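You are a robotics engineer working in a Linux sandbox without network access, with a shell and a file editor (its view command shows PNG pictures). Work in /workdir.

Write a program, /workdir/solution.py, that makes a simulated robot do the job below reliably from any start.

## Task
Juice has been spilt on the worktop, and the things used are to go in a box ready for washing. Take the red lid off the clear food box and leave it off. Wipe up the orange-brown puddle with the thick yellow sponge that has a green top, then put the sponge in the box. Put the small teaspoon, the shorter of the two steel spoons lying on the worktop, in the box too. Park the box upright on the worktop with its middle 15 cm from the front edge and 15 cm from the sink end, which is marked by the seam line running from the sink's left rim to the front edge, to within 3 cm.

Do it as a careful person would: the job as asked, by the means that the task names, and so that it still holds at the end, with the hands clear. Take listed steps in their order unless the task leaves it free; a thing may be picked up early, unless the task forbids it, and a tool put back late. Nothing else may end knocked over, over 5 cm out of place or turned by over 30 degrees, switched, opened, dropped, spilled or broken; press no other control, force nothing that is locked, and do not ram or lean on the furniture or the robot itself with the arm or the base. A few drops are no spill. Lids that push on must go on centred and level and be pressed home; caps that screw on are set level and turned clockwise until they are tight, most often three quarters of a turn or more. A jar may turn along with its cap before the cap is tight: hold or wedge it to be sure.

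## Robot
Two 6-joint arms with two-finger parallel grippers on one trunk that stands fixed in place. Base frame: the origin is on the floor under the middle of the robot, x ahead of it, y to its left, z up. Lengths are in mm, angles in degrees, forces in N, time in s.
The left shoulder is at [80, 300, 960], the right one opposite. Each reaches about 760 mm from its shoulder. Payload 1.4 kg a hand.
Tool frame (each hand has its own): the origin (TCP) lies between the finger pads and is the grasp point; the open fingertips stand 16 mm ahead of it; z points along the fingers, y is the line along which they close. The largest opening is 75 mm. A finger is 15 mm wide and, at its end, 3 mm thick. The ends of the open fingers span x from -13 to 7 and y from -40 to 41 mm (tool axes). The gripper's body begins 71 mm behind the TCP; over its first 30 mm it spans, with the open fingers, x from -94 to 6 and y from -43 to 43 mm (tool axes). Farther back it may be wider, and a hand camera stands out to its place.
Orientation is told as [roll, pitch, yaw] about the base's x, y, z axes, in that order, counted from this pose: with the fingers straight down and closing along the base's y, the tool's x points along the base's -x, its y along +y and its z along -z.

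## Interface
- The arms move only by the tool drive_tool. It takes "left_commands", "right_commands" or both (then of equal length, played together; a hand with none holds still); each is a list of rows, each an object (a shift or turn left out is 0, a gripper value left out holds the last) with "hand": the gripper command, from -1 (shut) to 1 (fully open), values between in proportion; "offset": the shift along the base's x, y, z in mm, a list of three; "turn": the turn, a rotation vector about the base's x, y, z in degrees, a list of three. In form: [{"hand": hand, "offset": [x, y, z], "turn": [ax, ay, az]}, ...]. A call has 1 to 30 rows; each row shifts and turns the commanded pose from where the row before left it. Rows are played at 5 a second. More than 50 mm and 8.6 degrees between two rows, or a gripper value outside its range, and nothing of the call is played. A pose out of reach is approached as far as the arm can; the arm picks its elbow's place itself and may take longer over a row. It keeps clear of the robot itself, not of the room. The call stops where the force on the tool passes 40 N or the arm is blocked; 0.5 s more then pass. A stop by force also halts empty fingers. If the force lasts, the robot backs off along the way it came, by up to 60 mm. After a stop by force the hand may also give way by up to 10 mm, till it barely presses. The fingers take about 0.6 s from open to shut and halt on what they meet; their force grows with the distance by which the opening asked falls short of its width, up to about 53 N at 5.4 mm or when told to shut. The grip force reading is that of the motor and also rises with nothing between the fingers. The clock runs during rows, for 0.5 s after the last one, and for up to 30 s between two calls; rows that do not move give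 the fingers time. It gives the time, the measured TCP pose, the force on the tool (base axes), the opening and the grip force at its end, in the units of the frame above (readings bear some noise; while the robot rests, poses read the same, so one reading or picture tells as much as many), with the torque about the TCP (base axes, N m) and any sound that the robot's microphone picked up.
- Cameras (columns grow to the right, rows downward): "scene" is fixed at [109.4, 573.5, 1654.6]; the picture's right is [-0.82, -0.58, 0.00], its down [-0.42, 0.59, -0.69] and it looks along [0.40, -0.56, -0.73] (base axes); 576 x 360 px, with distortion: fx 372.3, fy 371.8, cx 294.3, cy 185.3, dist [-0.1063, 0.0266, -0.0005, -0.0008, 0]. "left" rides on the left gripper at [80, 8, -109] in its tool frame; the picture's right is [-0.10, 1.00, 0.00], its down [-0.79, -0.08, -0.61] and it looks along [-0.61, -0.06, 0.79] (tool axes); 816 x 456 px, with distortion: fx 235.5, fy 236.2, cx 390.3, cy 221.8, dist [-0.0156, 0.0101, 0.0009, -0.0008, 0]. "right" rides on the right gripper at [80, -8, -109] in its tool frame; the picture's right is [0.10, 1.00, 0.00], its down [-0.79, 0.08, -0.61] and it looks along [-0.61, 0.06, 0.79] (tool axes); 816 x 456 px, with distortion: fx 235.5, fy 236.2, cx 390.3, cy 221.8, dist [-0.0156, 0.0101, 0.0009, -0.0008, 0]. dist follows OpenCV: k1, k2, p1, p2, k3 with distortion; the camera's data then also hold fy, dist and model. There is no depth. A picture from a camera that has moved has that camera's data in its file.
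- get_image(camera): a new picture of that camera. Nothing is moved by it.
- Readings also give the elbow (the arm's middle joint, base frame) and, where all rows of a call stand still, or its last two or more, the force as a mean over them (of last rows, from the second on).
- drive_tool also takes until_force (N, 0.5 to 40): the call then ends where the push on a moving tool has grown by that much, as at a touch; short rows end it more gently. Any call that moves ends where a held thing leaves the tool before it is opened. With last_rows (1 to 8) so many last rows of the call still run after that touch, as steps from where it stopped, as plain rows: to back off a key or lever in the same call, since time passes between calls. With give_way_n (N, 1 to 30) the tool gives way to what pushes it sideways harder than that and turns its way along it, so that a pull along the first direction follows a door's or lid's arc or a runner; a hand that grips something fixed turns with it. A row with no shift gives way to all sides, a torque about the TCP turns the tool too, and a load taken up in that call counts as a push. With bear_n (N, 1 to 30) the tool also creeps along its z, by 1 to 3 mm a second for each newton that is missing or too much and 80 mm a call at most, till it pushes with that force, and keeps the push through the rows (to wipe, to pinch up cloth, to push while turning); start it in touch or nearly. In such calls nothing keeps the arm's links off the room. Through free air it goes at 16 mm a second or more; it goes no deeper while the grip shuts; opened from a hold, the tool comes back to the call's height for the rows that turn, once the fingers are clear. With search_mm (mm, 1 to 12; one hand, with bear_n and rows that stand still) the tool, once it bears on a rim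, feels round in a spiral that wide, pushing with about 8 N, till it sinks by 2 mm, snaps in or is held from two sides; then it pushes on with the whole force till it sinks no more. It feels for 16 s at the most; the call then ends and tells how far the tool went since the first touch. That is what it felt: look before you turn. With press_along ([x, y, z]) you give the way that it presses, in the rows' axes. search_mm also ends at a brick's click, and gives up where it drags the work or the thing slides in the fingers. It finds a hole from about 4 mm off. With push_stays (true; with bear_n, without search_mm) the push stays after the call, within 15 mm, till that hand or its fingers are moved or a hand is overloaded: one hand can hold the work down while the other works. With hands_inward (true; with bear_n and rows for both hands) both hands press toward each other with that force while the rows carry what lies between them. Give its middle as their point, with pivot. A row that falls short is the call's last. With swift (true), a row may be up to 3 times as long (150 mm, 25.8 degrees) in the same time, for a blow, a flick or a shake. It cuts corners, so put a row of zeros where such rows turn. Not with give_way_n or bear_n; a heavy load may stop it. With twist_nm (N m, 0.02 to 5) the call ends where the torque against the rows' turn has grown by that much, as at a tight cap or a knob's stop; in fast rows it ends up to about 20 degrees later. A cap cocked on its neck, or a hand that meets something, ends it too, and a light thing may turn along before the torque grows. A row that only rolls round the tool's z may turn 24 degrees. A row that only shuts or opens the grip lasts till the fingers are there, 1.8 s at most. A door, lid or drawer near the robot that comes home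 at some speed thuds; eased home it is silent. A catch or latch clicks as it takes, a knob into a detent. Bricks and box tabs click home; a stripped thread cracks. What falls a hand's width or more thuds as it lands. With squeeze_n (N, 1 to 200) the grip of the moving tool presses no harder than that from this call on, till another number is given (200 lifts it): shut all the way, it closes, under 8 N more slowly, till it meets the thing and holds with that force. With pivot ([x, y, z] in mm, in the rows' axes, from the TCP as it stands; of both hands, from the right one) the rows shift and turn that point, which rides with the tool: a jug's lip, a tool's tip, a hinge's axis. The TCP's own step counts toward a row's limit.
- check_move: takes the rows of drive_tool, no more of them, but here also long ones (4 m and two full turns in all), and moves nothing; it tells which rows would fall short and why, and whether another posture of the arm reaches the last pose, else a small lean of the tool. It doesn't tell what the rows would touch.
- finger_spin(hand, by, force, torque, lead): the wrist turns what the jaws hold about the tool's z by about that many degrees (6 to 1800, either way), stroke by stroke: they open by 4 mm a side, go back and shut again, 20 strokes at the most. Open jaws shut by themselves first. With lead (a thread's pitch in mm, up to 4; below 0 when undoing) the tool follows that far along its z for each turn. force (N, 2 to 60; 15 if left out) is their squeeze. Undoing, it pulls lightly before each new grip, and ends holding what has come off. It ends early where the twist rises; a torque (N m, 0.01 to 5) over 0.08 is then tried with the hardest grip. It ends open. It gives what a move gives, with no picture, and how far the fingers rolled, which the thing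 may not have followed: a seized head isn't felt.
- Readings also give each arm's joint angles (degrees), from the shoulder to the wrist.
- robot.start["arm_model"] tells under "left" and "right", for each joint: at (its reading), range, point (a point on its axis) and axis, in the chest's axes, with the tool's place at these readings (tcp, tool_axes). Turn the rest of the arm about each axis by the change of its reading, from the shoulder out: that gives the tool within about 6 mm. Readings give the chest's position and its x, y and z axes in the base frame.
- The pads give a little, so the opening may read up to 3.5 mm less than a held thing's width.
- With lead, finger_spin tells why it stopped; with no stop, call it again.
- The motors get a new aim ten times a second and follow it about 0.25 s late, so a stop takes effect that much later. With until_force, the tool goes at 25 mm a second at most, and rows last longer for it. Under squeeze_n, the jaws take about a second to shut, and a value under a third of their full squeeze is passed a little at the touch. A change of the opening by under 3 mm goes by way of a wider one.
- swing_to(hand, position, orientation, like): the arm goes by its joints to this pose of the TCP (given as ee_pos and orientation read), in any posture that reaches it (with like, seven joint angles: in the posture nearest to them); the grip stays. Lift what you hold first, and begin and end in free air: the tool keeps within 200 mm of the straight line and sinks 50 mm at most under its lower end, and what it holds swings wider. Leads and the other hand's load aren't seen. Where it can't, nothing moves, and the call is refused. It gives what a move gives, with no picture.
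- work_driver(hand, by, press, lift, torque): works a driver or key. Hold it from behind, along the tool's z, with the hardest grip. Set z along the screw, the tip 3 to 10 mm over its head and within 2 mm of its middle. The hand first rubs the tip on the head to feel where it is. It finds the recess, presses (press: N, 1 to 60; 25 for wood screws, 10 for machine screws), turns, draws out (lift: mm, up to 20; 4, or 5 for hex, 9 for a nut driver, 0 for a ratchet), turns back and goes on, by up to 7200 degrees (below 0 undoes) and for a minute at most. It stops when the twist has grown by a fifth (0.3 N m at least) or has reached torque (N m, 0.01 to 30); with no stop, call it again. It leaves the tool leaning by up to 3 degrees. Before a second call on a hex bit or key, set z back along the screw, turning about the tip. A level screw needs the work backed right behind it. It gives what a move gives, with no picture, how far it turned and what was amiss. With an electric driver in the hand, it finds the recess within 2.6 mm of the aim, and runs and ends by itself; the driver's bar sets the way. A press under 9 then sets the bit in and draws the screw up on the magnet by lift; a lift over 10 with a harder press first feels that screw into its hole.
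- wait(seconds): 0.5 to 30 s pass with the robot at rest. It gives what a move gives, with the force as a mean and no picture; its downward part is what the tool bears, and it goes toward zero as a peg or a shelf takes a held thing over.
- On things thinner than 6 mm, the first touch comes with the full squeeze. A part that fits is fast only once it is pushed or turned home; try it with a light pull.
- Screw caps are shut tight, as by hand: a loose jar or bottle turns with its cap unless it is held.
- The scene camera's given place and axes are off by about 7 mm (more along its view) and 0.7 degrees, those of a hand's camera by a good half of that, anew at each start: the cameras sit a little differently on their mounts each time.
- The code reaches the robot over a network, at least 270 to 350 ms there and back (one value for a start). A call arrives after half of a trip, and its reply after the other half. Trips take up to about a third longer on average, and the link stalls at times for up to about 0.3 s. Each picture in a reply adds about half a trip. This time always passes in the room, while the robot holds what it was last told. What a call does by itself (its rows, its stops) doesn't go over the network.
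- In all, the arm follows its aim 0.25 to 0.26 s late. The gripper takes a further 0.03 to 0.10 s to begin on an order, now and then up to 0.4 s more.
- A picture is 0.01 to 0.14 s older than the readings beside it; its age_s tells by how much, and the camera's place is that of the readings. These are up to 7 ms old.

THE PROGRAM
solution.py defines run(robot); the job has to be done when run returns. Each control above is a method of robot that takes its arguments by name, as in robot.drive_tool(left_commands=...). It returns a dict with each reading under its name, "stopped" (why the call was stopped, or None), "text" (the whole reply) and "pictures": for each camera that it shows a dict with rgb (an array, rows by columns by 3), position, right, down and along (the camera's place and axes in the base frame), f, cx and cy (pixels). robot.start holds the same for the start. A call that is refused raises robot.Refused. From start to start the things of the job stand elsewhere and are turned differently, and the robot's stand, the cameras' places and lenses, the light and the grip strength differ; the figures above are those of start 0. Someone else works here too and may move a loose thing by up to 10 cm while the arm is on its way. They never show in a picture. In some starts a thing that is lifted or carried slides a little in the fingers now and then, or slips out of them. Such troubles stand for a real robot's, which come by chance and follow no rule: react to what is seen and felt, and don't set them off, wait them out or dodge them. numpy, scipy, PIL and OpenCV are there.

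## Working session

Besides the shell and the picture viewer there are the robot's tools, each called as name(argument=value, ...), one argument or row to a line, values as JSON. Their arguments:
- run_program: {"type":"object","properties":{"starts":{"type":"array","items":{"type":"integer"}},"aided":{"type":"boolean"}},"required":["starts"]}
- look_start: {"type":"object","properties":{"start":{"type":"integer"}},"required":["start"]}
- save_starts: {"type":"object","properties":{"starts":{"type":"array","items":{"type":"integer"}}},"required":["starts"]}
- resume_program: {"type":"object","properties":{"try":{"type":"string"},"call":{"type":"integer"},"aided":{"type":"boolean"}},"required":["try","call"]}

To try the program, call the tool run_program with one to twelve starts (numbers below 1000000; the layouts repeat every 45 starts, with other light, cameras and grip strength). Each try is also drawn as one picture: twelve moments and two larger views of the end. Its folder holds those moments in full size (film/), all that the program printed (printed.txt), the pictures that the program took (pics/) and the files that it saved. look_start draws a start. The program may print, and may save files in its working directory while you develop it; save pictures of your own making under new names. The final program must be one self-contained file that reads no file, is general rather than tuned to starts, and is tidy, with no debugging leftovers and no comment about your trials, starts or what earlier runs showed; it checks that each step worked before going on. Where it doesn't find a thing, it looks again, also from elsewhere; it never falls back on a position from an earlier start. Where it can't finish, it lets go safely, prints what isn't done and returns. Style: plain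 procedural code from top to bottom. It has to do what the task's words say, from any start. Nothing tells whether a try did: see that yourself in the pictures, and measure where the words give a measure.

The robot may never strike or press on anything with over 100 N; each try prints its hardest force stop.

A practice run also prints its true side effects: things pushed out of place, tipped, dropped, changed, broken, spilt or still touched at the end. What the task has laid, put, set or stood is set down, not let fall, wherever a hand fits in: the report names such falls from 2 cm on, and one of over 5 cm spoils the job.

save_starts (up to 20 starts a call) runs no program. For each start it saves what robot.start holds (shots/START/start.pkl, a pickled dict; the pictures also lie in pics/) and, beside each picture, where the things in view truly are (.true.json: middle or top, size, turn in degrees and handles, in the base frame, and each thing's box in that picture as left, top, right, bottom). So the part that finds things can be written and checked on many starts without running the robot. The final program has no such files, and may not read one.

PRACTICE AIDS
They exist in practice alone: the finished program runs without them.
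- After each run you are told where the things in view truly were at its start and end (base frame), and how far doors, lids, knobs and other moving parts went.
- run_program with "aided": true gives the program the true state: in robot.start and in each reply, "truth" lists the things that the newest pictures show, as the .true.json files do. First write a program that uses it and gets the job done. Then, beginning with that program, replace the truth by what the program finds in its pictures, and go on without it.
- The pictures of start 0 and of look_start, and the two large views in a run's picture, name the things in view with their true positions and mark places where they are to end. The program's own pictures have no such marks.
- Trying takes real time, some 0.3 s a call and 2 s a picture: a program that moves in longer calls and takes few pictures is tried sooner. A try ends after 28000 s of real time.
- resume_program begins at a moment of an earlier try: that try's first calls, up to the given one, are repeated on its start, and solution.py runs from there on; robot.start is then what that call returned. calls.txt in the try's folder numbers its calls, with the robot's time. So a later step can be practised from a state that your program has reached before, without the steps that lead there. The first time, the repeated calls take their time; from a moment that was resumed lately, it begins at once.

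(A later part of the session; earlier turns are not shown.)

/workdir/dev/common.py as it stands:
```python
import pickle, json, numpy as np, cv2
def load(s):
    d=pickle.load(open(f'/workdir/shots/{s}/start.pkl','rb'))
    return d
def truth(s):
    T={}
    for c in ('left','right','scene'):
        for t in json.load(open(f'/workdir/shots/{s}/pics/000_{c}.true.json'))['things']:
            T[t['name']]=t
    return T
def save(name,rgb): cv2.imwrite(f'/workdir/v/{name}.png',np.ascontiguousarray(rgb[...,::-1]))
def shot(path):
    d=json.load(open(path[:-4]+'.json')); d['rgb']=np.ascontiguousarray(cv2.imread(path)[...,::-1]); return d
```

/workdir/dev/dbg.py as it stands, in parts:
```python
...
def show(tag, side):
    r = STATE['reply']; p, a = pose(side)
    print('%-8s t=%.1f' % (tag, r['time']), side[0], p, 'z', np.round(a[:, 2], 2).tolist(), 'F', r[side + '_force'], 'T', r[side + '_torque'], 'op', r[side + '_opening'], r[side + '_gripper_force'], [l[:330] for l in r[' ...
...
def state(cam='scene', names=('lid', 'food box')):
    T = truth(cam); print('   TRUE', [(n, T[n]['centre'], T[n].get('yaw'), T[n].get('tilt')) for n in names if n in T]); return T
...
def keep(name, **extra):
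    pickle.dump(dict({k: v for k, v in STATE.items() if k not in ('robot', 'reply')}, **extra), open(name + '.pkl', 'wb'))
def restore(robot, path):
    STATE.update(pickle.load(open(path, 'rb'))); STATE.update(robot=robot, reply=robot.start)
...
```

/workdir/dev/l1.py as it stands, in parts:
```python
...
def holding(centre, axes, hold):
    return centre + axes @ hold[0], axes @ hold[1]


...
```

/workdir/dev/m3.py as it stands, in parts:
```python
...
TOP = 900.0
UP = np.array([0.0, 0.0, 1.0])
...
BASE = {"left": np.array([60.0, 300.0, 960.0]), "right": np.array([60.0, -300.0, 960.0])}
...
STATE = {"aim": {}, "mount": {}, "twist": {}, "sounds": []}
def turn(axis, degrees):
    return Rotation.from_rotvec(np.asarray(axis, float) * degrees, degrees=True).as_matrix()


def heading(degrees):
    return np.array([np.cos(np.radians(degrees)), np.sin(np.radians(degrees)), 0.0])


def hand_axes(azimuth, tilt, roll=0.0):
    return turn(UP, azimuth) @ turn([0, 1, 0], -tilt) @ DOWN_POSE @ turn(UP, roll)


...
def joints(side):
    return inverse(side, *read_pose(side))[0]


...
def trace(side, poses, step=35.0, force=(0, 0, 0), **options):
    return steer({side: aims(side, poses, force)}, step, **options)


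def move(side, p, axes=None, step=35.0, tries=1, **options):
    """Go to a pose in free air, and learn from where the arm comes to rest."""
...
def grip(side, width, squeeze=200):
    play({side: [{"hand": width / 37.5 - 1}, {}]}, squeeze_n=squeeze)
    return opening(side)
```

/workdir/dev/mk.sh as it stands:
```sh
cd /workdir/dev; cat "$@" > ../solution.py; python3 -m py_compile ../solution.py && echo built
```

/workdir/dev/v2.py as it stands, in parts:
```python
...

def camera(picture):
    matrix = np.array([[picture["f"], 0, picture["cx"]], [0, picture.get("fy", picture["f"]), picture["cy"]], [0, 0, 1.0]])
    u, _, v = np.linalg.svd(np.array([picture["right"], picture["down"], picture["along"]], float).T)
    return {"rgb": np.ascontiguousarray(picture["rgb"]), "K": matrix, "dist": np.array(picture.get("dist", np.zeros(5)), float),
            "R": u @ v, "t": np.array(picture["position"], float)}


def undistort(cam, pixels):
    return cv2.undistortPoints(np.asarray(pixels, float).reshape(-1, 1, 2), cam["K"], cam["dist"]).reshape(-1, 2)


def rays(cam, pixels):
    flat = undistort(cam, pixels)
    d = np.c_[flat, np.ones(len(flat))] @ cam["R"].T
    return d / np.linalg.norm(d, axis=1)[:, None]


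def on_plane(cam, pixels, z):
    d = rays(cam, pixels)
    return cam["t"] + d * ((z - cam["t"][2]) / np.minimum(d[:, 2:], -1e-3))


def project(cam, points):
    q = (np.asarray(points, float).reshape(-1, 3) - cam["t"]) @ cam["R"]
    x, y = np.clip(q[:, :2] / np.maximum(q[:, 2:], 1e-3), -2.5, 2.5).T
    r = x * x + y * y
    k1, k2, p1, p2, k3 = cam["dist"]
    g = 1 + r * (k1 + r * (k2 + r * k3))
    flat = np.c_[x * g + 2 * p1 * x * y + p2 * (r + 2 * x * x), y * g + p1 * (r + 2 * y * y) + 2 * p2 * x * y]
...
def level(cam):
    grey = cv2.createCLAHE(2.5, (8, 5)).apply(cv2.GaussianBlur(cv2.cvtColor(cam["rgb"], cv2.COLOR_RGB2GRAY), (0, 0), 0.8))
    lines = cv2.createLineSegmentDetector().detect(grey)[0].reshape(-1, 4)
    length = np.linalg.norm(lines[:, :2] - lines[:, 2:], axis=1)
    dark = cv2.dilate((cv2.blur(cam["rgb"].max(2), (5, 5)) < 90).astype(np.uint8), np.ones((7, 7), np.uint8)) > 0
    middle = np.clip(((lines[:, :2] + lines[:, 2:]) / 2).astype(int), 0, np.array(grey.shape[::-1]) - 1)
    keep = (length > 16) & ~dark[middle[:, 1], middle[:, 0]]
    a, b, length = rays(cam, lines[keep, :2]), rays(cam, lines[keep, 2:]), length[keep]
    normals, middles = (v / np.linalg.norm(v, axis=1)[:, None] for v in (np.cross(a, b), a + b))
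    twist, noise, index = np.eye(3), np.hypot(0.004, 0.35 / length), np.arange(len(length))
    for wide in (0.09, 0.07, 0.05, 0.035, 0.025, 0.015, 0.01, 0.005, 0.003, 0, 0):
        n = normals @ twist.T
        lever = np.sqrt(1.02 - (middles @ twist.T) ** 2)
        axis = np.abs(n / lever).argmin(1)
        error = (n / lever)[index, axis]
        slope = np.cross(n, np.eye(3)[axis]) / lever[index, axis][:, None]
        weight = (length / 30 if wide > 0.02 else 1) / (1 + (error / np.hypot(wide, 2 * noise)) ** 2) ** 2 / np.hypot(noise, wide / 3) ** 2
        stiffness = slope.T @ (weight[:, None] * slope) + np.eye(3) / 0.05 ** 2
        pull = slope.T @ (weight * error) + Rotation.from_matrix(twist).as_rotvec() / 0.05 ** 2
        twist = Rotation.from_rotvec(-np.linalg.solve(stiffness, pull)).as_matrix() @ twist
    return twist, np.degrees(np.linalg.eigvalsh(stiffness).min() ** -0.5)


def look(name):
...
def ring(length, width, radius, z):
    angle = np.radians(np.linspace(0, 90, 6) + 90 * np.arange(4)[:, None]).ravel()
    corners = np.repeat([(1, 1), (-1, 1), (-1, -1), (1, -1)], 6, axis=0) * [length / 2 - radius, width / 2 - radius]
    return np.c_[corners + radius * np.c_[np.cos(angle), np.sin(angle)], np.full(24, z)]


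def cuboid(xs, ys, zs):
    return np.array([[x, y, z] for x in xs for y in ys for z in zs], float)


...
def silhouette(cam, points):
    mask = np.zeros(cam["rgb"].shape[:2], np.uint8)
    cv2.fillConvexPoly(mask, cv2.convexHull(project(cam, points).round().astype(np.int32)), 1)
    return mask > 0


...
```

View /workdir/v/a.png

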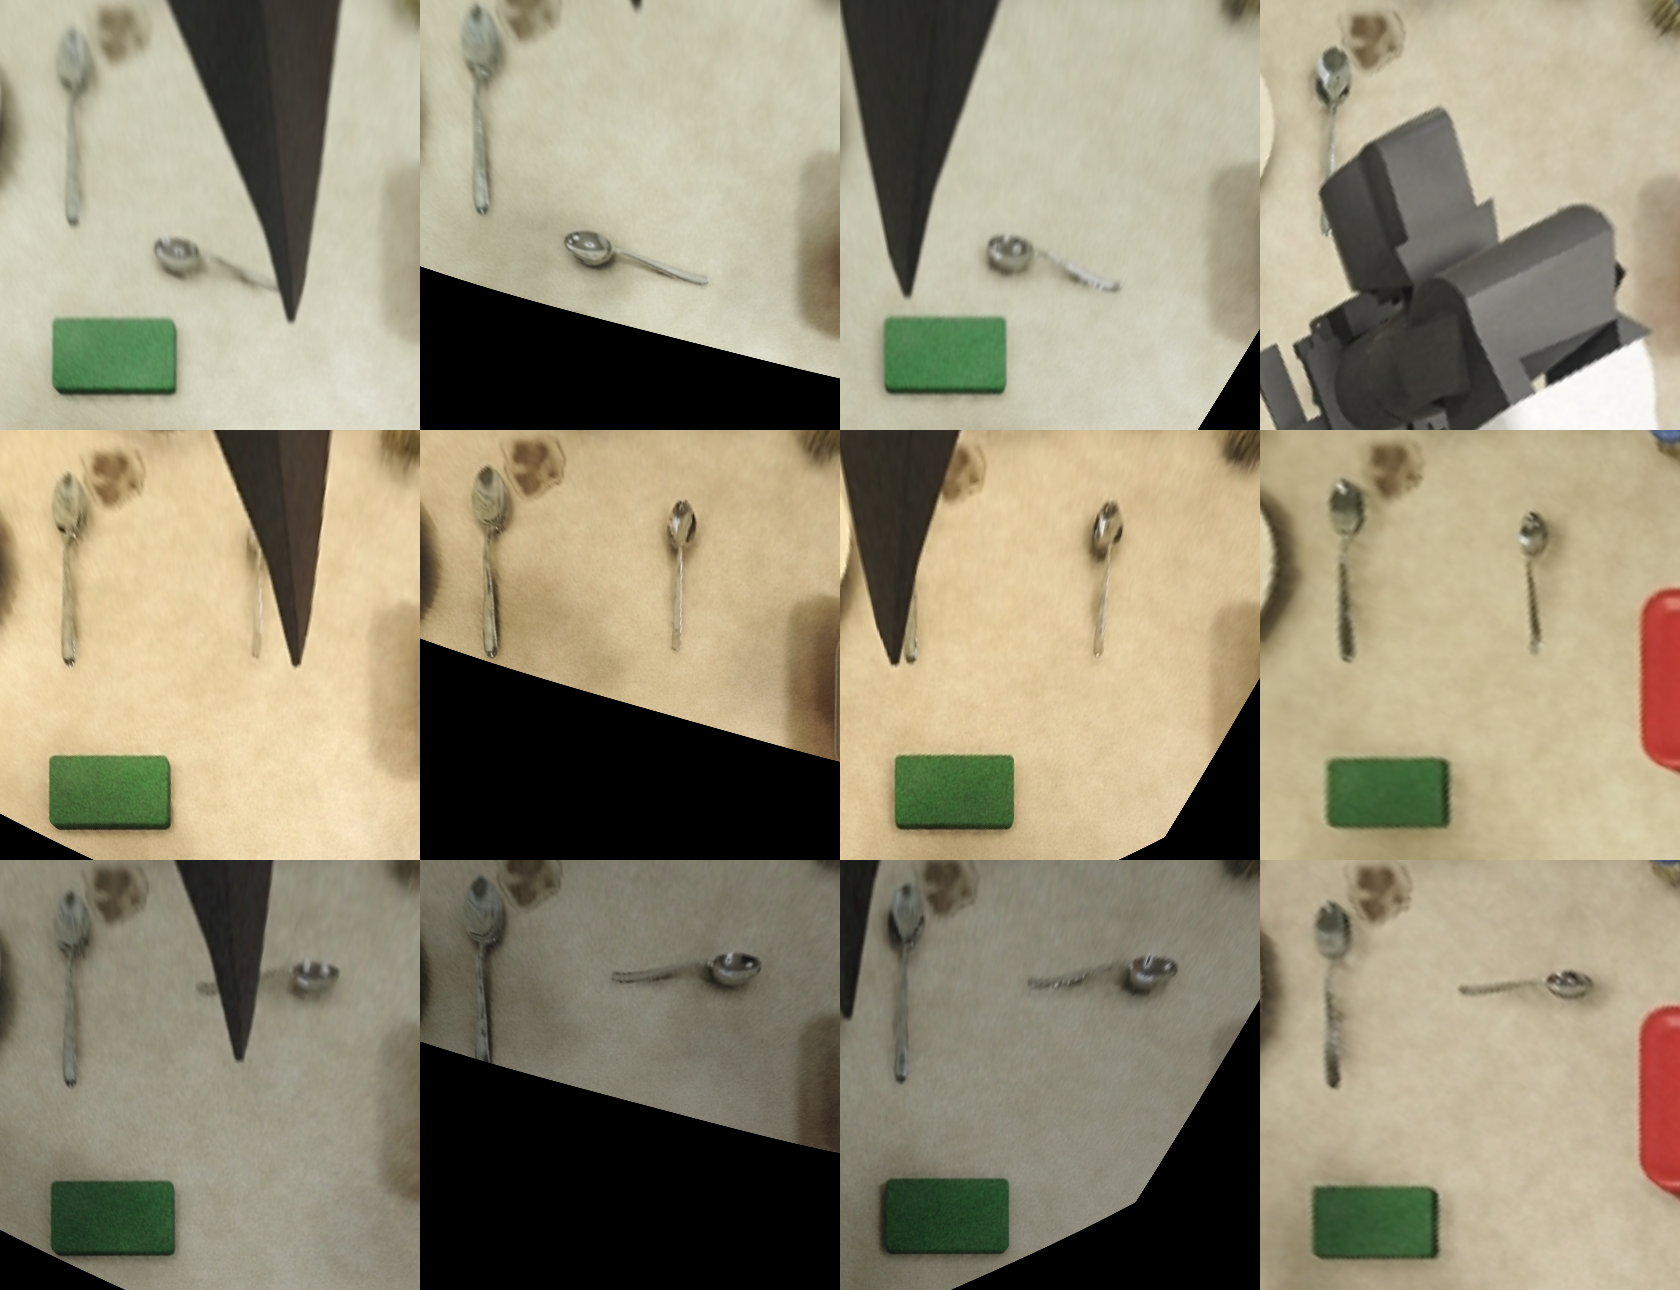

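```bash
cd /workdir/dev; python3 - <<'E'
s=open('v2.py').read()
a=s.index('def camera(picture):'); b=s.index('def undistort')
s=s[:a]+'''def camera(picture):
    """A picture with its camera's data, balanced so that the room's pale surfaces are a light grey."""
    rgb = cv2.GaussianBlur(picture["rgb"].astype(np.float32), (0, 0), 0.6)
    low, high = np.percentile(rgb[..., 1], [50, 90])
    rgb *= 200 / np.median(rgb[(rgb[..., 1] >= low) & (rgb[..., 1] <= high)], axis=0)
    r, g, b = cv2.split(np.log(rgb + 10))
    dark = morph((rgb.max(2) < 105) & (np.abs(r - g) < 0.22) & (np.abs(g - b + 0.1) < 0.3), cv2.MORPH_OPEN, 3)
    hidden = morph(np.any([np.zeros_like(dark)] + [patch for patch in patches(dark, 600) if patch[[0, -1]].any() or patch[:, [0, -1]].any()], axis=0), cv2.MORPH_CLOSE, 7)
    u, _, v = np.linalg.svd(np.array([picture["right"], picture["down"], picture["along"]], float).T)
    return {"grey": rgb.mean(2), "bright": rgb.max(2), "red": r - g, "yellow": g - b, "hidden": morph(hidden, cv2.MORPH_DILATE, 5), "R": u @ v,
            "t": np.array(picture["position"], float), "dist": np.array(picture.get("dist", np.zeros(5)), float), "rgb": np.ascontiguousarray(picture["rgb"]),
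            "K": np.array([[picture["f"], 0, picture["cx"]], [0, picture.get("fy", picture["f"]), picture["cy"]], [0, 0, 1.0]])}


def morph(mask, operation, size):
    return cv2.morphologyEx(mask.astype(np.uint8), operation, cv2.getStructuringElement(cv2.MORPH_ELLIPSE, (size, size))) > 0


def patches(mask, least):
    count, labels, stats, _ = cv2.connectedComponentsWithStats(mask.astype(np.uint8))
    return [labels == i for i in range(1, count) if stats[i, 4] >= least]


def pixels_of(mask):
    return np.argwhere(mask)[:, ::-1]


'''+s[b:]
open('v3.py','w').write(s)
E
cat > t19.py <<'E'
exec(open('m3.py').read()); exec(open('v3.py').read())
from common import *
import glob,random,sys
random.seed(int(sys.argv[1]))
fs=[f for f in glob.glob('/workdir/runs/04[2-7]*/pics/*.png') if '/000_' not in f and 'scene' not in f]
by={}
for f in fs: by.setdefault(f.split('/')[3].split('_')[1]+f[-8:],[]).append(f)
fs=[random.choice(v) for v in by.values()][:16]
ims=[]
for f in fs:
    cam=camera(shot(f)); im=cam['rgb'].copy(); red,yellow=cam['red'],cam['yellow']
    im[cam['hidden']]=im[cam['hidden']]*0.5+np.array([0,0,127])
    im[(red>0.25)&(yellow<0.4*red)&(cam['bright']>70)]=(255,0,255)
    im[(red<-0.13)&(yellow>-0.13)]=(0,255,0)
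    im[(yellow>0.33)&(red<0.22*yellow)&(red>=-0.13)]=(255,255,0)
    im[(yellow > 0.17) & (red > 0.06) & (red > 0.22 * yellow) & (red < yellow)]=(255,100,0)
    ims.append(cv2.resize(im[::-1,::-1],None,fx=.6,fy=.6,interpolation=cv2.INTER_AREA))
while len(ims)%4: ims.append(ims[0]*0)
save('a',np.vstack([np.hstack(ims[i:i+4]) for i in range(0,len(ims),4)]))
E
python3 t19.py 1
```

```text
(no output)
```

View /workdir/v/a.png

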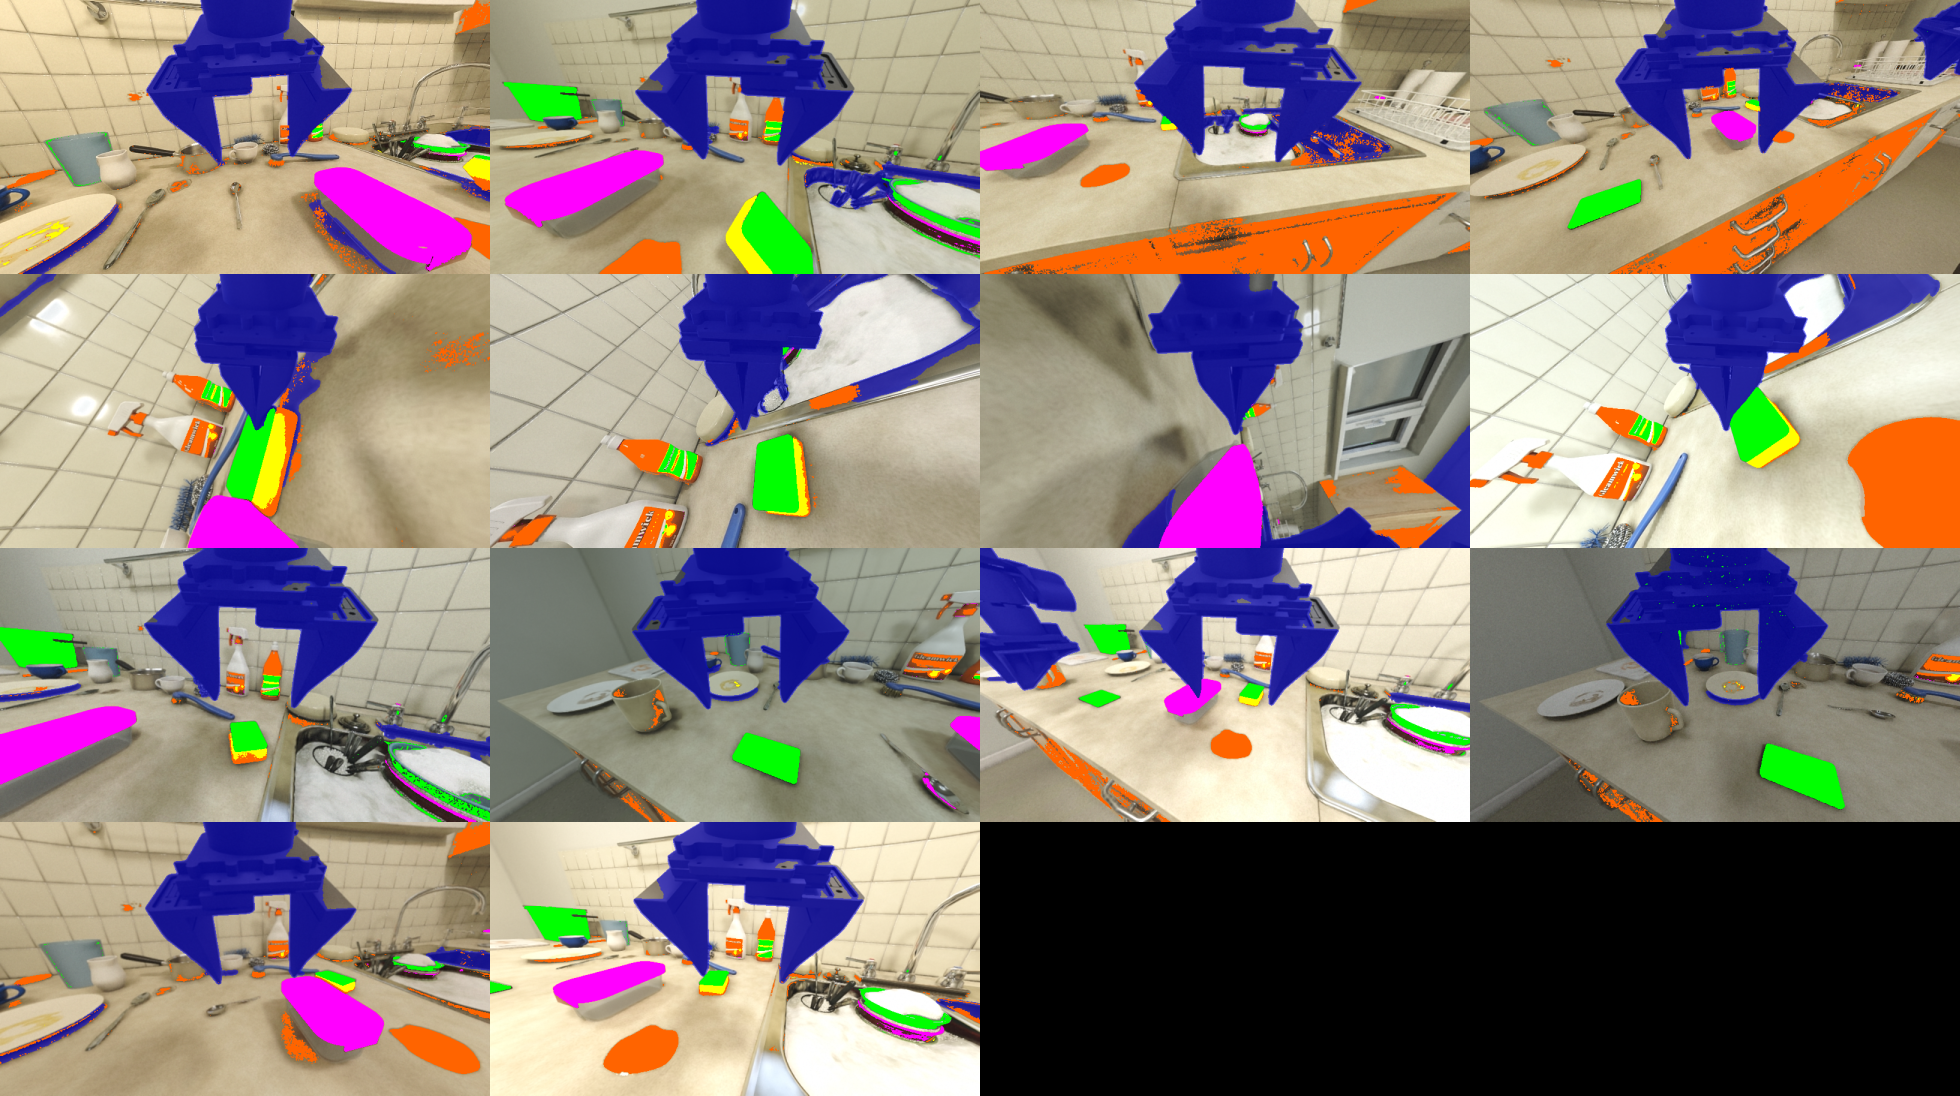

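```bash
cd /workdir/dev; cat > t20.py <<'E'
exec(open('m3.py').read()); exec(open('v3.py').read())
from common import *
import glob
import matplotlib; matplotlib.use('Agg')
E
python3 -c "import matplotlib" ; cat > t20.py <<'E'
exec(open('m3.py').read()); exec(open('v3.py').read())
from common import *
np.set_printoptions(precision=2,suppress=True,linewidth=200)
for s in (0,3,5,8,20,35):
    cams=pickle.load(open(f'/workdir/runs/044_start{s}/cams.pkl','rb'))
    T=truth(s); b=np.array(T['food box']['centre'],float); b[2]=900
    for k in (0,1,4,6):
        c0=cams[k]; cam=camera(dict(rgb=c0['rgb'],f=c0['K'][0,0],fy=c0['K'][1,1],cx=c0['K'][0,2],cy=c0['K'][1,2],dist=c0['dist'],position=c0['t'],right=c0['R'][:,0],down=c0['R'][:,1],along=c0['R'][:,2]))
        m=silhouette(cam,b+[-80,-152,0]+cuboid((-20,20),(-20,20),(0,)))&~cam['hidden']
        o=''
        if m.sum()>5: o+=' puddle r %.2f y %.2f b %3.0f'%tuple(np.median(cam[n][m]) for n in ('red','yellow','bright'))
        m=silhouette(cam,b+[-150,-100,0]+cuboid((-20,20),(-20,20),(0,)))&~cam['hidden']
        if m.sum()>5: o+=' | top r %.2f y %.2f b %3.0f'%tuple(np.median(cam[n][m]) for n in ('red','yellow','bright'))
        m=silhouette(cam,np.array(T['sponge']['centre'])+cuboid((-55,55),(-55,55),(-20,20)))&(cam['yellow']>0.4)
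        if m.sum()>5: o+=' | foam ratio %s y %s'%(np.percentile((cam['red']/cam['yellow'])[m],[10,50,90,98]),np.percentile(cam['yellow'][m],[10,50,90]))
        print(s,k,o)
E
python3 t20.py 2>&1 | grep -v -i warn
```

```text
  if m.sum()>5: o+=' | foam ratio %s y %s'%(np.percentile((cam['red']/cam['yellow'])[m],[10,50,90,98]),np.percentile(cam['yellow'][m],[10,50,90]))
0 0  puddle r 0.18 y 0.33 b 205 | top r 0.01 y 0.03 b 209 | foam ratio [-0.34  0.13  0.16  0.18] y [0.45 0.59 0.68]
0 1  puddle r 0.22 y 0.43 b 203 | top r 0.02 y 0.04 b 203 | foam ratio [-0.12  0.13  0.16  0.2 ] y [0.45 0.64 0.71]
0 4  puddle r 0.19 y 0.33 b 199 | foam ratio [-0.3   0.13  0.18  0.44] y [0.49 0.66 0.71]
0 6  puddle r 0.21 y 0.39 b 194 | top r 0.00 y -0.01 b 223 | foam ratio [-0.47  0.13  0.17  0.19] y [0.44 0.57 0.71]
3 0  puddle r 0.23 y 0.44 b 187 | top r 0.02 y 0.03 b 183 | foam ratio [-0.12  0.09  0.15  0.23] y [0.45 0.59 0.67]
3 1  puddle r 0.25 y 0.49 b 185 | foam ratio [0.05 0.09 0.1  0.13] y [0.49 0.61 0.67]
3 4  | foam ratio [0.06 0.14 0.32 0.43] y [0.52 0.63 0.82]
3 6  puddle r 0.25 y 0.47 b 184 | top r 0.00 y -0.01 b 220 | foam ratio [-0.65  0.02  0.12  0.15] y [0.42 0.48 0.55]
5 0  puddle r 0.24 y 0.43 b 188 | top r 0.02 y 0.03 b 197 | foam ratio [-0.15  0.14  0.17  0.2 ] y [0.45 0.56 0.67]
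5 1  | foam ratio [0.08 0.15 0.24 0.29] y [0.46 0.62 0.69]
5 4  | foam ratio [-0.13  0.2   0.42  0.81] y [0.45 0.61 0.74]
5 6  puddle r 0.24 y 0.45 b 186 | top r -0.00 y -0.00 b 214 | foam ratio [-0.55  0.09  0.15  0.18] y [0.42 0.49 0.61]
8 0  puddle r 0.20 y 0.39 b 195 | top r 0.02 y 0.03 b 198 | foam ratio [-0.24  0.13  0.18  0.22] y [0.48 0.62 0.71]
8 1  puddle r 0.24 y 0.45 b 185 | top r -0.00 y 0.01 b 204 | foam ratio [-0.07  0.17  0.25  0.32] y [0.47 0.63 0.73]
8 4  puddle r 0.23 y 0.43 b 187 | foam ratio [-0.22  0.14  0.28  0.56] y [0.45 0.58 0.73]
8 6  puddle r 0.02 y -0.05 b  65 | top r 0.01 y -0.05 b  59 | foam ratio [-0.39  0.13  0.24  0.28] y [0.44 0.53 0.64]
20 0  puddle r 0.21 y 0.40 b 191 | top r 0.01 y 0.03 b 193 | foam ratio [-0.2   0.12  0.18  0.22] y [0.46 0.6  0.7 ]
20 1  puddle r 0.25 y 0.49 b 179 | top r 0.02 y 0.04 b 180 | foam ratio [-0.17  0.14  0.2   0.24] y [0.49 0.66 0.75]
20 4  puddle r 0.22 y 0.41 b 190 | foam ratio [-0.11  0.14  0.24  0.29] y [0.48 0.66 0.76]
20 6  puddle r 0.24 y 0.46 b 191 | top r -0.00 y -0.01 b 229 | foam ratio [-0.24  0.13  0.23  0.27] y [0.44 0.56 0.69]
35 0  puddle r 0.27 y 0.43 b 180 | top r 0.02 y 0.03 b 183 | foam ratio [-0.1   0.13  0.21  0.25] y [0.45 0.58 0.69]
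35 1  | foam ratio [0.12 0.22 0.27 0.29] y [0.46 0.6  0.67]
35 4  | foam ratio [0.04 0.18 0.27 0.29] y [0.48 0.62 0.69]
35 6  puddle r 0.29 y 0.41 b 191 | top r 0.01 y -0.01 b 228 | foam ratio [-0.44  0.16  0.24  0.28] y [0.43 0.53 0.64]Traceback (most recent call last):
  File "<string>", line 1, in <module>
    import matplotlib
ModuleNotFoundError: No module named 'matplotlib'
```

```bash
cd /workdir/dev; tail -5 ../runs/043_start0/calls.txt; cat > e.py <<'E'


def post(side, azimuth, reach, z, tilt):
    return np.array([*(BASE[side] + reach * heading(azimuth))[:2], z]), hand_axes(azimuth, tilt)


def run(robot):
    restore(robot,'/workdir/runs/043_start0/s.pkl')
    for s in BASE: STATE['aim'][s]=joints(s)
    cams=[]
    def snap(side):
        cam=look(side); cams.append((cam, state(names=('food box',)).get('food box')))
    move('left',*post('left',-20,310,1090,22),width=75); snap('left')
    move('right',*post('right',18,310,1090,22),width=75); snap('right'); snap('scene')
    box=np.array([518,49,930.]); B=turn(UP,-29)
    hold=(np.array([0,43,26.]),hand_axes(0,28))
    for back,rise in ((40,80),(10,35),(0,0)):
        move('left',*holding(box+B@[-back,0,rise],B,hold),width=44,tries=2); snap('left')
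    grip('left',0,15); show('grip','left'); snap('left')
    goal=np.array([520,45,930.])
    trace('left',[holding(box+(goal-box)*s+UP*3,turn(UP,-29+44*s),hold) for s in (.25,.5,.75,1)],step=14); show('turned','left'); snap('left')
    trace('left',[holding(goal,turn(UP,15),hold)],step=8); grip('left',30); snap('left')
    move('left',*holding(goal+UP*60,turn(UP,15),hold)); snap('left')
    move('left',*post('left',10,310,1090,22),width=75); snap('left'); snap('right')
    pickle.dump(cams,open('cams.pkl','wb')); keep('s')
E
python3 - <<'E'
s=open('/workdir/dev/v3.py').read()
s=s.replace('''cv2.dilate((cv2.blur(cam["rgb"].max(2), (5, 5)) < 90).astype(np.uint8), np.ones((7, 7), np.uint8)) > 0''','''morph(cam["hidden"], cv2.MORPH_DILATE, 5)''')
open('/workdir/dev/v3.py','w').write(s)
E
sh mk.sh m3.py v3.py l1.py dbg.py e.py
```

```text
158 183.4 s get_image
159 185.4 s drive_tool
160 185.8 s get_image
161 186.4 s get_image
162 186.9 s get_image
built
```

resume_program(
  try="runs/043_start0",
  call=162,
  aided=true,
)

```text
start 0: the program ran to its end; ended at 227 s after 37 calls; force stops 0; side effects: sponge was laid on the spill, not wiped over it; picture: runs/048_start0/film.png
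truly, at the start (base frame, mm): food box middle [620.0, 50.0, 930.0], turned 0.0 degrees; sponge middle [670.0, -160.0, 916.0]; teaspoon middle [616.0, 291.0, 907.0], turned 78.0 degrees; worktop top [760.0, 520.0, 900.0], turned -90.0 degrees; scouring pad middle [530.0, 400.0, 905.0]; top kitchen drawer middle [622.0, 85.0, 777.0], slid to 0.0 (shut 0.0, open 475.0); lid middle [620.0, 50.0, 959.0], turned 0.0 degrees; mug middle [510.0, 684.0, 954.0], turned -90.0 degrees
truly, at the end (base frame, mm): food box middle [521.0, 53.0, 930.0], turned 14.0 degrees; sponge middle [670.0, -160.0, 916.0]; teaspoon middle [616.0, 291.0, 907.0], turned 78.0 degrees; worktop top [760.0, 520.0, 900.0], turned -90.0 degrees; scouring pad middle [530.0, 400.0, 905.0]; lid middle [510.0, 540.0, 913.0], turned 19.0 degrees; mug middle [510.0, 684.0, 954.0], turned -90.0 degrees
truly, parts that move: top kitchen drawer slides from 0 (shut) to 475 (open) mm: 0 at the start, 0 to 0 on the way, 0 at the end; second kitchen drawer slides from 0 (shut) to 475 (open) mm: 0 at the start, 0 to 0 on the way, 0 at the end; right pan cupboard door turns from 0 (shut) to 108 (open) degrees: 0 at the start, 0 to 0 on the way, 0 at the end
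   TRUE [('food box', [518.0, 49.0, 930.0], -29.0, 0)]
   TRUE [('food box', [518.0, 49.0, 930.0], -29.0, 0)]
   TRUE [('food box', [518.0, 49.0, 930.0], -29.0, 0)]
   TRUE [('food box', [518.0, 49.0, 930.0], -29.0, 0)]
   TRUE [('food box', [518.0, 49.0, 930.0], -29.0, 0)]
   TRUE [('food box', [518.0, 49.0, 930.0], -29.0, 0)]
grip     t=210.2 l [537.4  84.7 950.1] z [0.4, -0.23, -0.89] F [-0.7, 2.0, 1.7] T [-0.03, 0.2, -0.01] op 7.9 9.7 []
   TRUE [('food box', [520.0, 52.0, 931.0], -30.0, 0)]
turned   t=213.9 l [507.8  82.6 955.7] z [0.45, 0.11, -0.89] F [-8.6, 5.3, -3.4] T [-0.16, 0.05, -0.11] op 6.1 35.6 []
   TRUE [('food box', [521.0, 52.0, 934.0], 14.0, 6)]
   TRUE [('food box', [521.0, 53.0, 930.0], 14.0, 0)]
   TRUE [('food box', [521.0, 53.0, 930.0], 14.0, 0)]
   TRUE [('food box', [521.0, 53.0, 930.0], 14.0, 0)]
   TRUE [('food box', [521.0, 53.0, 930.0], 14.0, 0)]
```

```bash
cd /workdir/dev; cat > t21.py <<'E'
from common import *
cams=pickle.load(open('/workdir/runs/048_start0/cams.pkl','rb'))
rows=[]
for i in (0,1,3,4,5,6,11):
    cam=cams[i][0]
    a=cam['rgb'][::-1,::-1][130:,130:730]
    y=np.clip(128+cam['yellow']*600,0,255).astype(np.uint8)[::-1,::-1][130:,130:730]
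    rows.append(np.vstack([a,np.dstack([y]*3)]))
rows.append(rows[0]*0)
save('a',cv2.resize(np.vstack([np.hstack(rows[:4]),np.hstack(rows[4:])]),None,fx=.8,fy=.8,interpolation=cv2.INTER_AREA))
E
python3 t21.py
```

```text
(no output)
```

View /workdir/v/a.png

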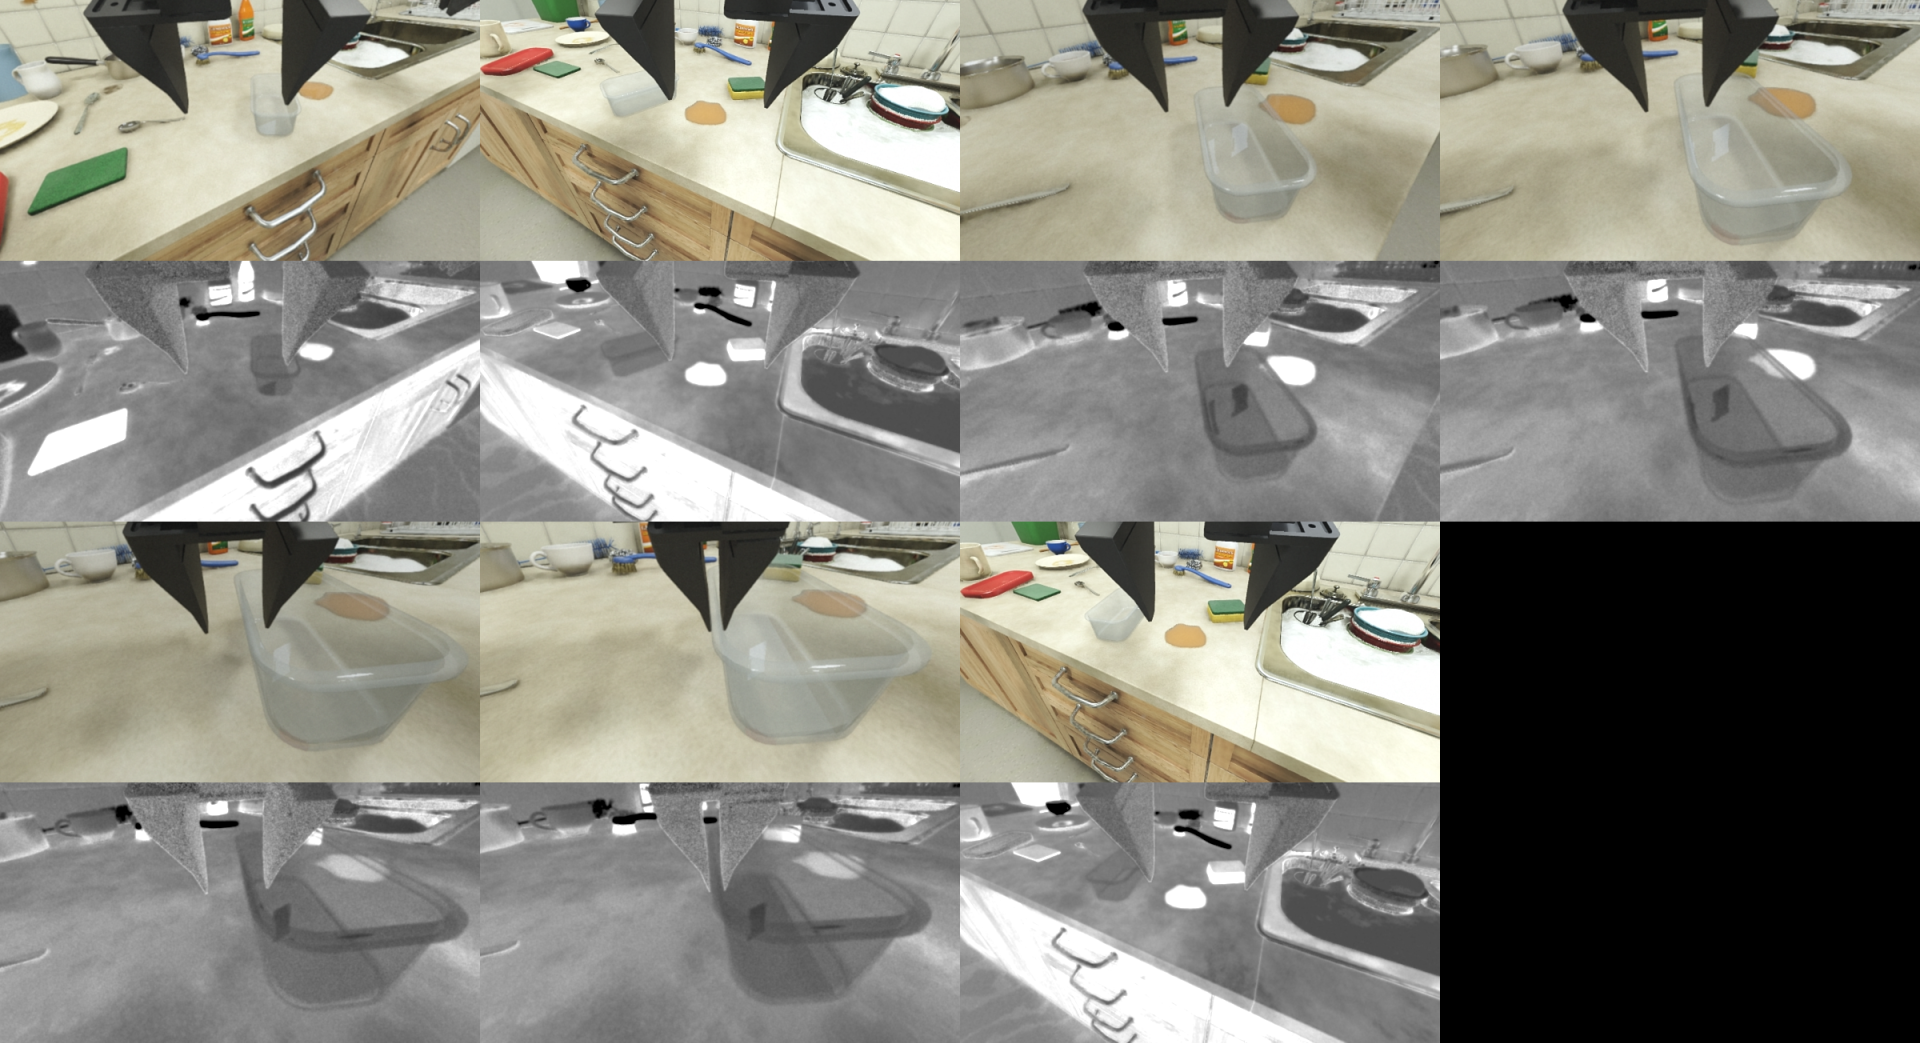

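```bash
cd /workdir/dev; cat > f1.py <<'E'


def sample(cam, field, points):
    """The picture's values at points in space; not a number where the points can't be seen."""
    pixels = project(cam, points).astype(np.float32).reshape(len(points), -1, 2)
    return cv2.remap(np.where(cam["hidden"], np.nan, field).astype(np.float32), pixels, None, cv2.INTER_LINEAR, borderValue=np.nan)


def placed(points, poses):
    c, s = np.cos(np.radians(poses[:, 3:])), np.sin(np.radians(poses[:, 3:]))
    x, y, z = points.T
    return np.stack([c * x - s * y, s * x + c * y, z + 0 * c], -1) + poses[:, None, :3]


def sweep(score, seeds, spans, steps):
    """The best upright pose (x, y, z, yaw) on ever finer grids round the seeds."""
    poses, steps = np.atleast_2d(seeds), np.array(steps, float)
    for slack in (3.0, 2.0, 1.3, 1.0, 1.0):
        grid = np.stack(np.meshgrid(*[np.arange(-(span // step), span // step + 1) * step for span, step in zip(spans, steps)]), -1)
        poses = (poses[:, None] + grid.reshape(-1, 4)).reshape(-1, 4)
        scores = np.concatenate([score(part, slack) for part in np.array_split(poses, 1 + len(poses) // 5000)])
        poses = poses[np.argsort(-scores)[:12]]
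        spans = steps = steps / 1.8
    return poses[0], scores.max()


def rim(length, width, radius, z):
    points = ring(length, width, radius, z)
    points = np.vstack([np.linspace(a, b, 1 + int(np.linalg.norm(b - a) / 9), endpoint=False) for a, b in zip(points, np.roll(points, -1, 0))])
    normals = np.cross(np.roll(points, -1, 0) - np.roll(points, 1, 0), UP)
    return points, normals / np.linalg.norm(normals, axis=1)[:, None]


def see_box(cam, centre, yaw, reach=24, swing=12, dims=((162, 90, 26, 27), (140, 70, 18, -28))):
    points, normals = (np.vstack(parts) for parts in zip(rim(*dims[0]), rim(*dims[1])))

    def score(poses, slack):
        outside, inside = (sample(cam, cam["yellow"], placed(points + way * slack * normals, poses)) for way in (2.2, -2.2))
        return np.nan_to_num(np.tanh((outside - inside) / 0.04)).mean(1) - ((poses[:, 2] - TOP - 30) / 70) ** 2

    return sweep(score, [*centre, yaw], (reach, reach, 8, swing), (8, 8, 8, 6))
E
cat > t22.py <<'E'
exec(open('m3.py').read()); exec(open('v3.py').read()); exec(open('f1.py').read())
from common import *
import time
np.set_printoptions(precision=1,suppress=True,linewidth=200)
cams=pickle.load(open('/workdir/runs/048_start0/cams.pkl','rb'))
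ims=[]; fits=[]
for cam,t in cams:
    t0=time.time(); f,sc=see_box(cam,np.array(t['centre'])+[50,-40,0],t['yaw']+15,110,45); print(f-[*t['centre'],t['yaw']],round(sc,2),round(time.time()-t0,2)); fits.append(f)
    im=cv2.resize(cam['rgb'],None,fx=2,fy=2,interpolation=cv2.INTER_CUBIC)
    for d in ((162, 90, 26, 27), (140, 70, 18, -28)):
        for u,v in project(cam,placed(rim(*d)[0],f[None])[0]): cv2.circle(im,(int(u*2+.5),int(v*2+.5)),1,(255,0,0),-1)
    u,v=project(cam,f[:3])[0]*2
    ims.append(cv2.getRectSubPix(im,(640,520),(float(u),float(v)))[::-1,::-1])
save('a',np.vstack([np.hstack([ims[i] for i in r]) for r in ((0,1,3),(4,5,9))]))
# calibrate dims
from scipy.optimize import minimize
def cost(v):
    dims=((162,90,v[0],v[1]),(v[2],v[3],v[4],-28))
    return -sum(see_box(cams[i][0],fits[i][:3],fits[i][3],0,0,dims)[1] for i in (3,4,5,9))
v=np.array([26,27,140,70,18.])
for rep in range(2):
  for k in range(5):
    c=[(cost(v+np.eye(5)[k]*d),d) for d in (-6,-4,-2,0,2,4,6)]; v[k]+=min(c)[1]; print(v,min(c)[0])
E
python3 t22.py
```

```text
[ 5.3 -8.6  1.1 -0.1] 0.29 0.54
[ 133.7 -121.4   -5.9   41.7] 0.22 0.49
[ 163.  -117.8    6.6  -27.8] 0.2 0.47
[ 0.  -3.2  7.8  0.3] 0.58 0.48
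[-0.1 -4.7  6.9  0.2] 0.63 0.51
[-1.3 -4.4  7.4 -0.1] 0.49 0.48
[-0.7 -1.9  7.2  0.2] 0.37 0.48
[-1.2 -4.2  3.2 -0.1] 0.35 0.48
[-2.1 -4.9  6.6 -0.1] 0.47 0.51
[ 1.4 -3.1  5.5 -0.8] 0.5 0.48
[ 0.6 -0.3  5.8 -0.3] 0.34 0.48
[ 3.7  3.9 -3.9  3. ] 0.2 0.47
[ 30.  27. 140.  70.  18.] -2.205309282919629
[ 30.  27. 140.  70.  18.] -2.205309282919629
[ 30.  27. 138.  70.  18.] -2.2203949156250955
[ 30.  27. 138.  70.  18.] -2.2203949156250955
[ 30.  27. 138.  70.  18.] -2.2203949156250955
[ 30.  27. 138.  70.  18.] -2.2203949156250955
[ 30.  27. 138.  70.  18.] -2.2203949156250955
[ 30.  27. 138.  70.  18.] -2.2203949156250955
[ 30.  27. 138.  70.  18.] -2.2203949156250955
[ 30.  27. 138.  70.  18.] -2.2203949156250955
```

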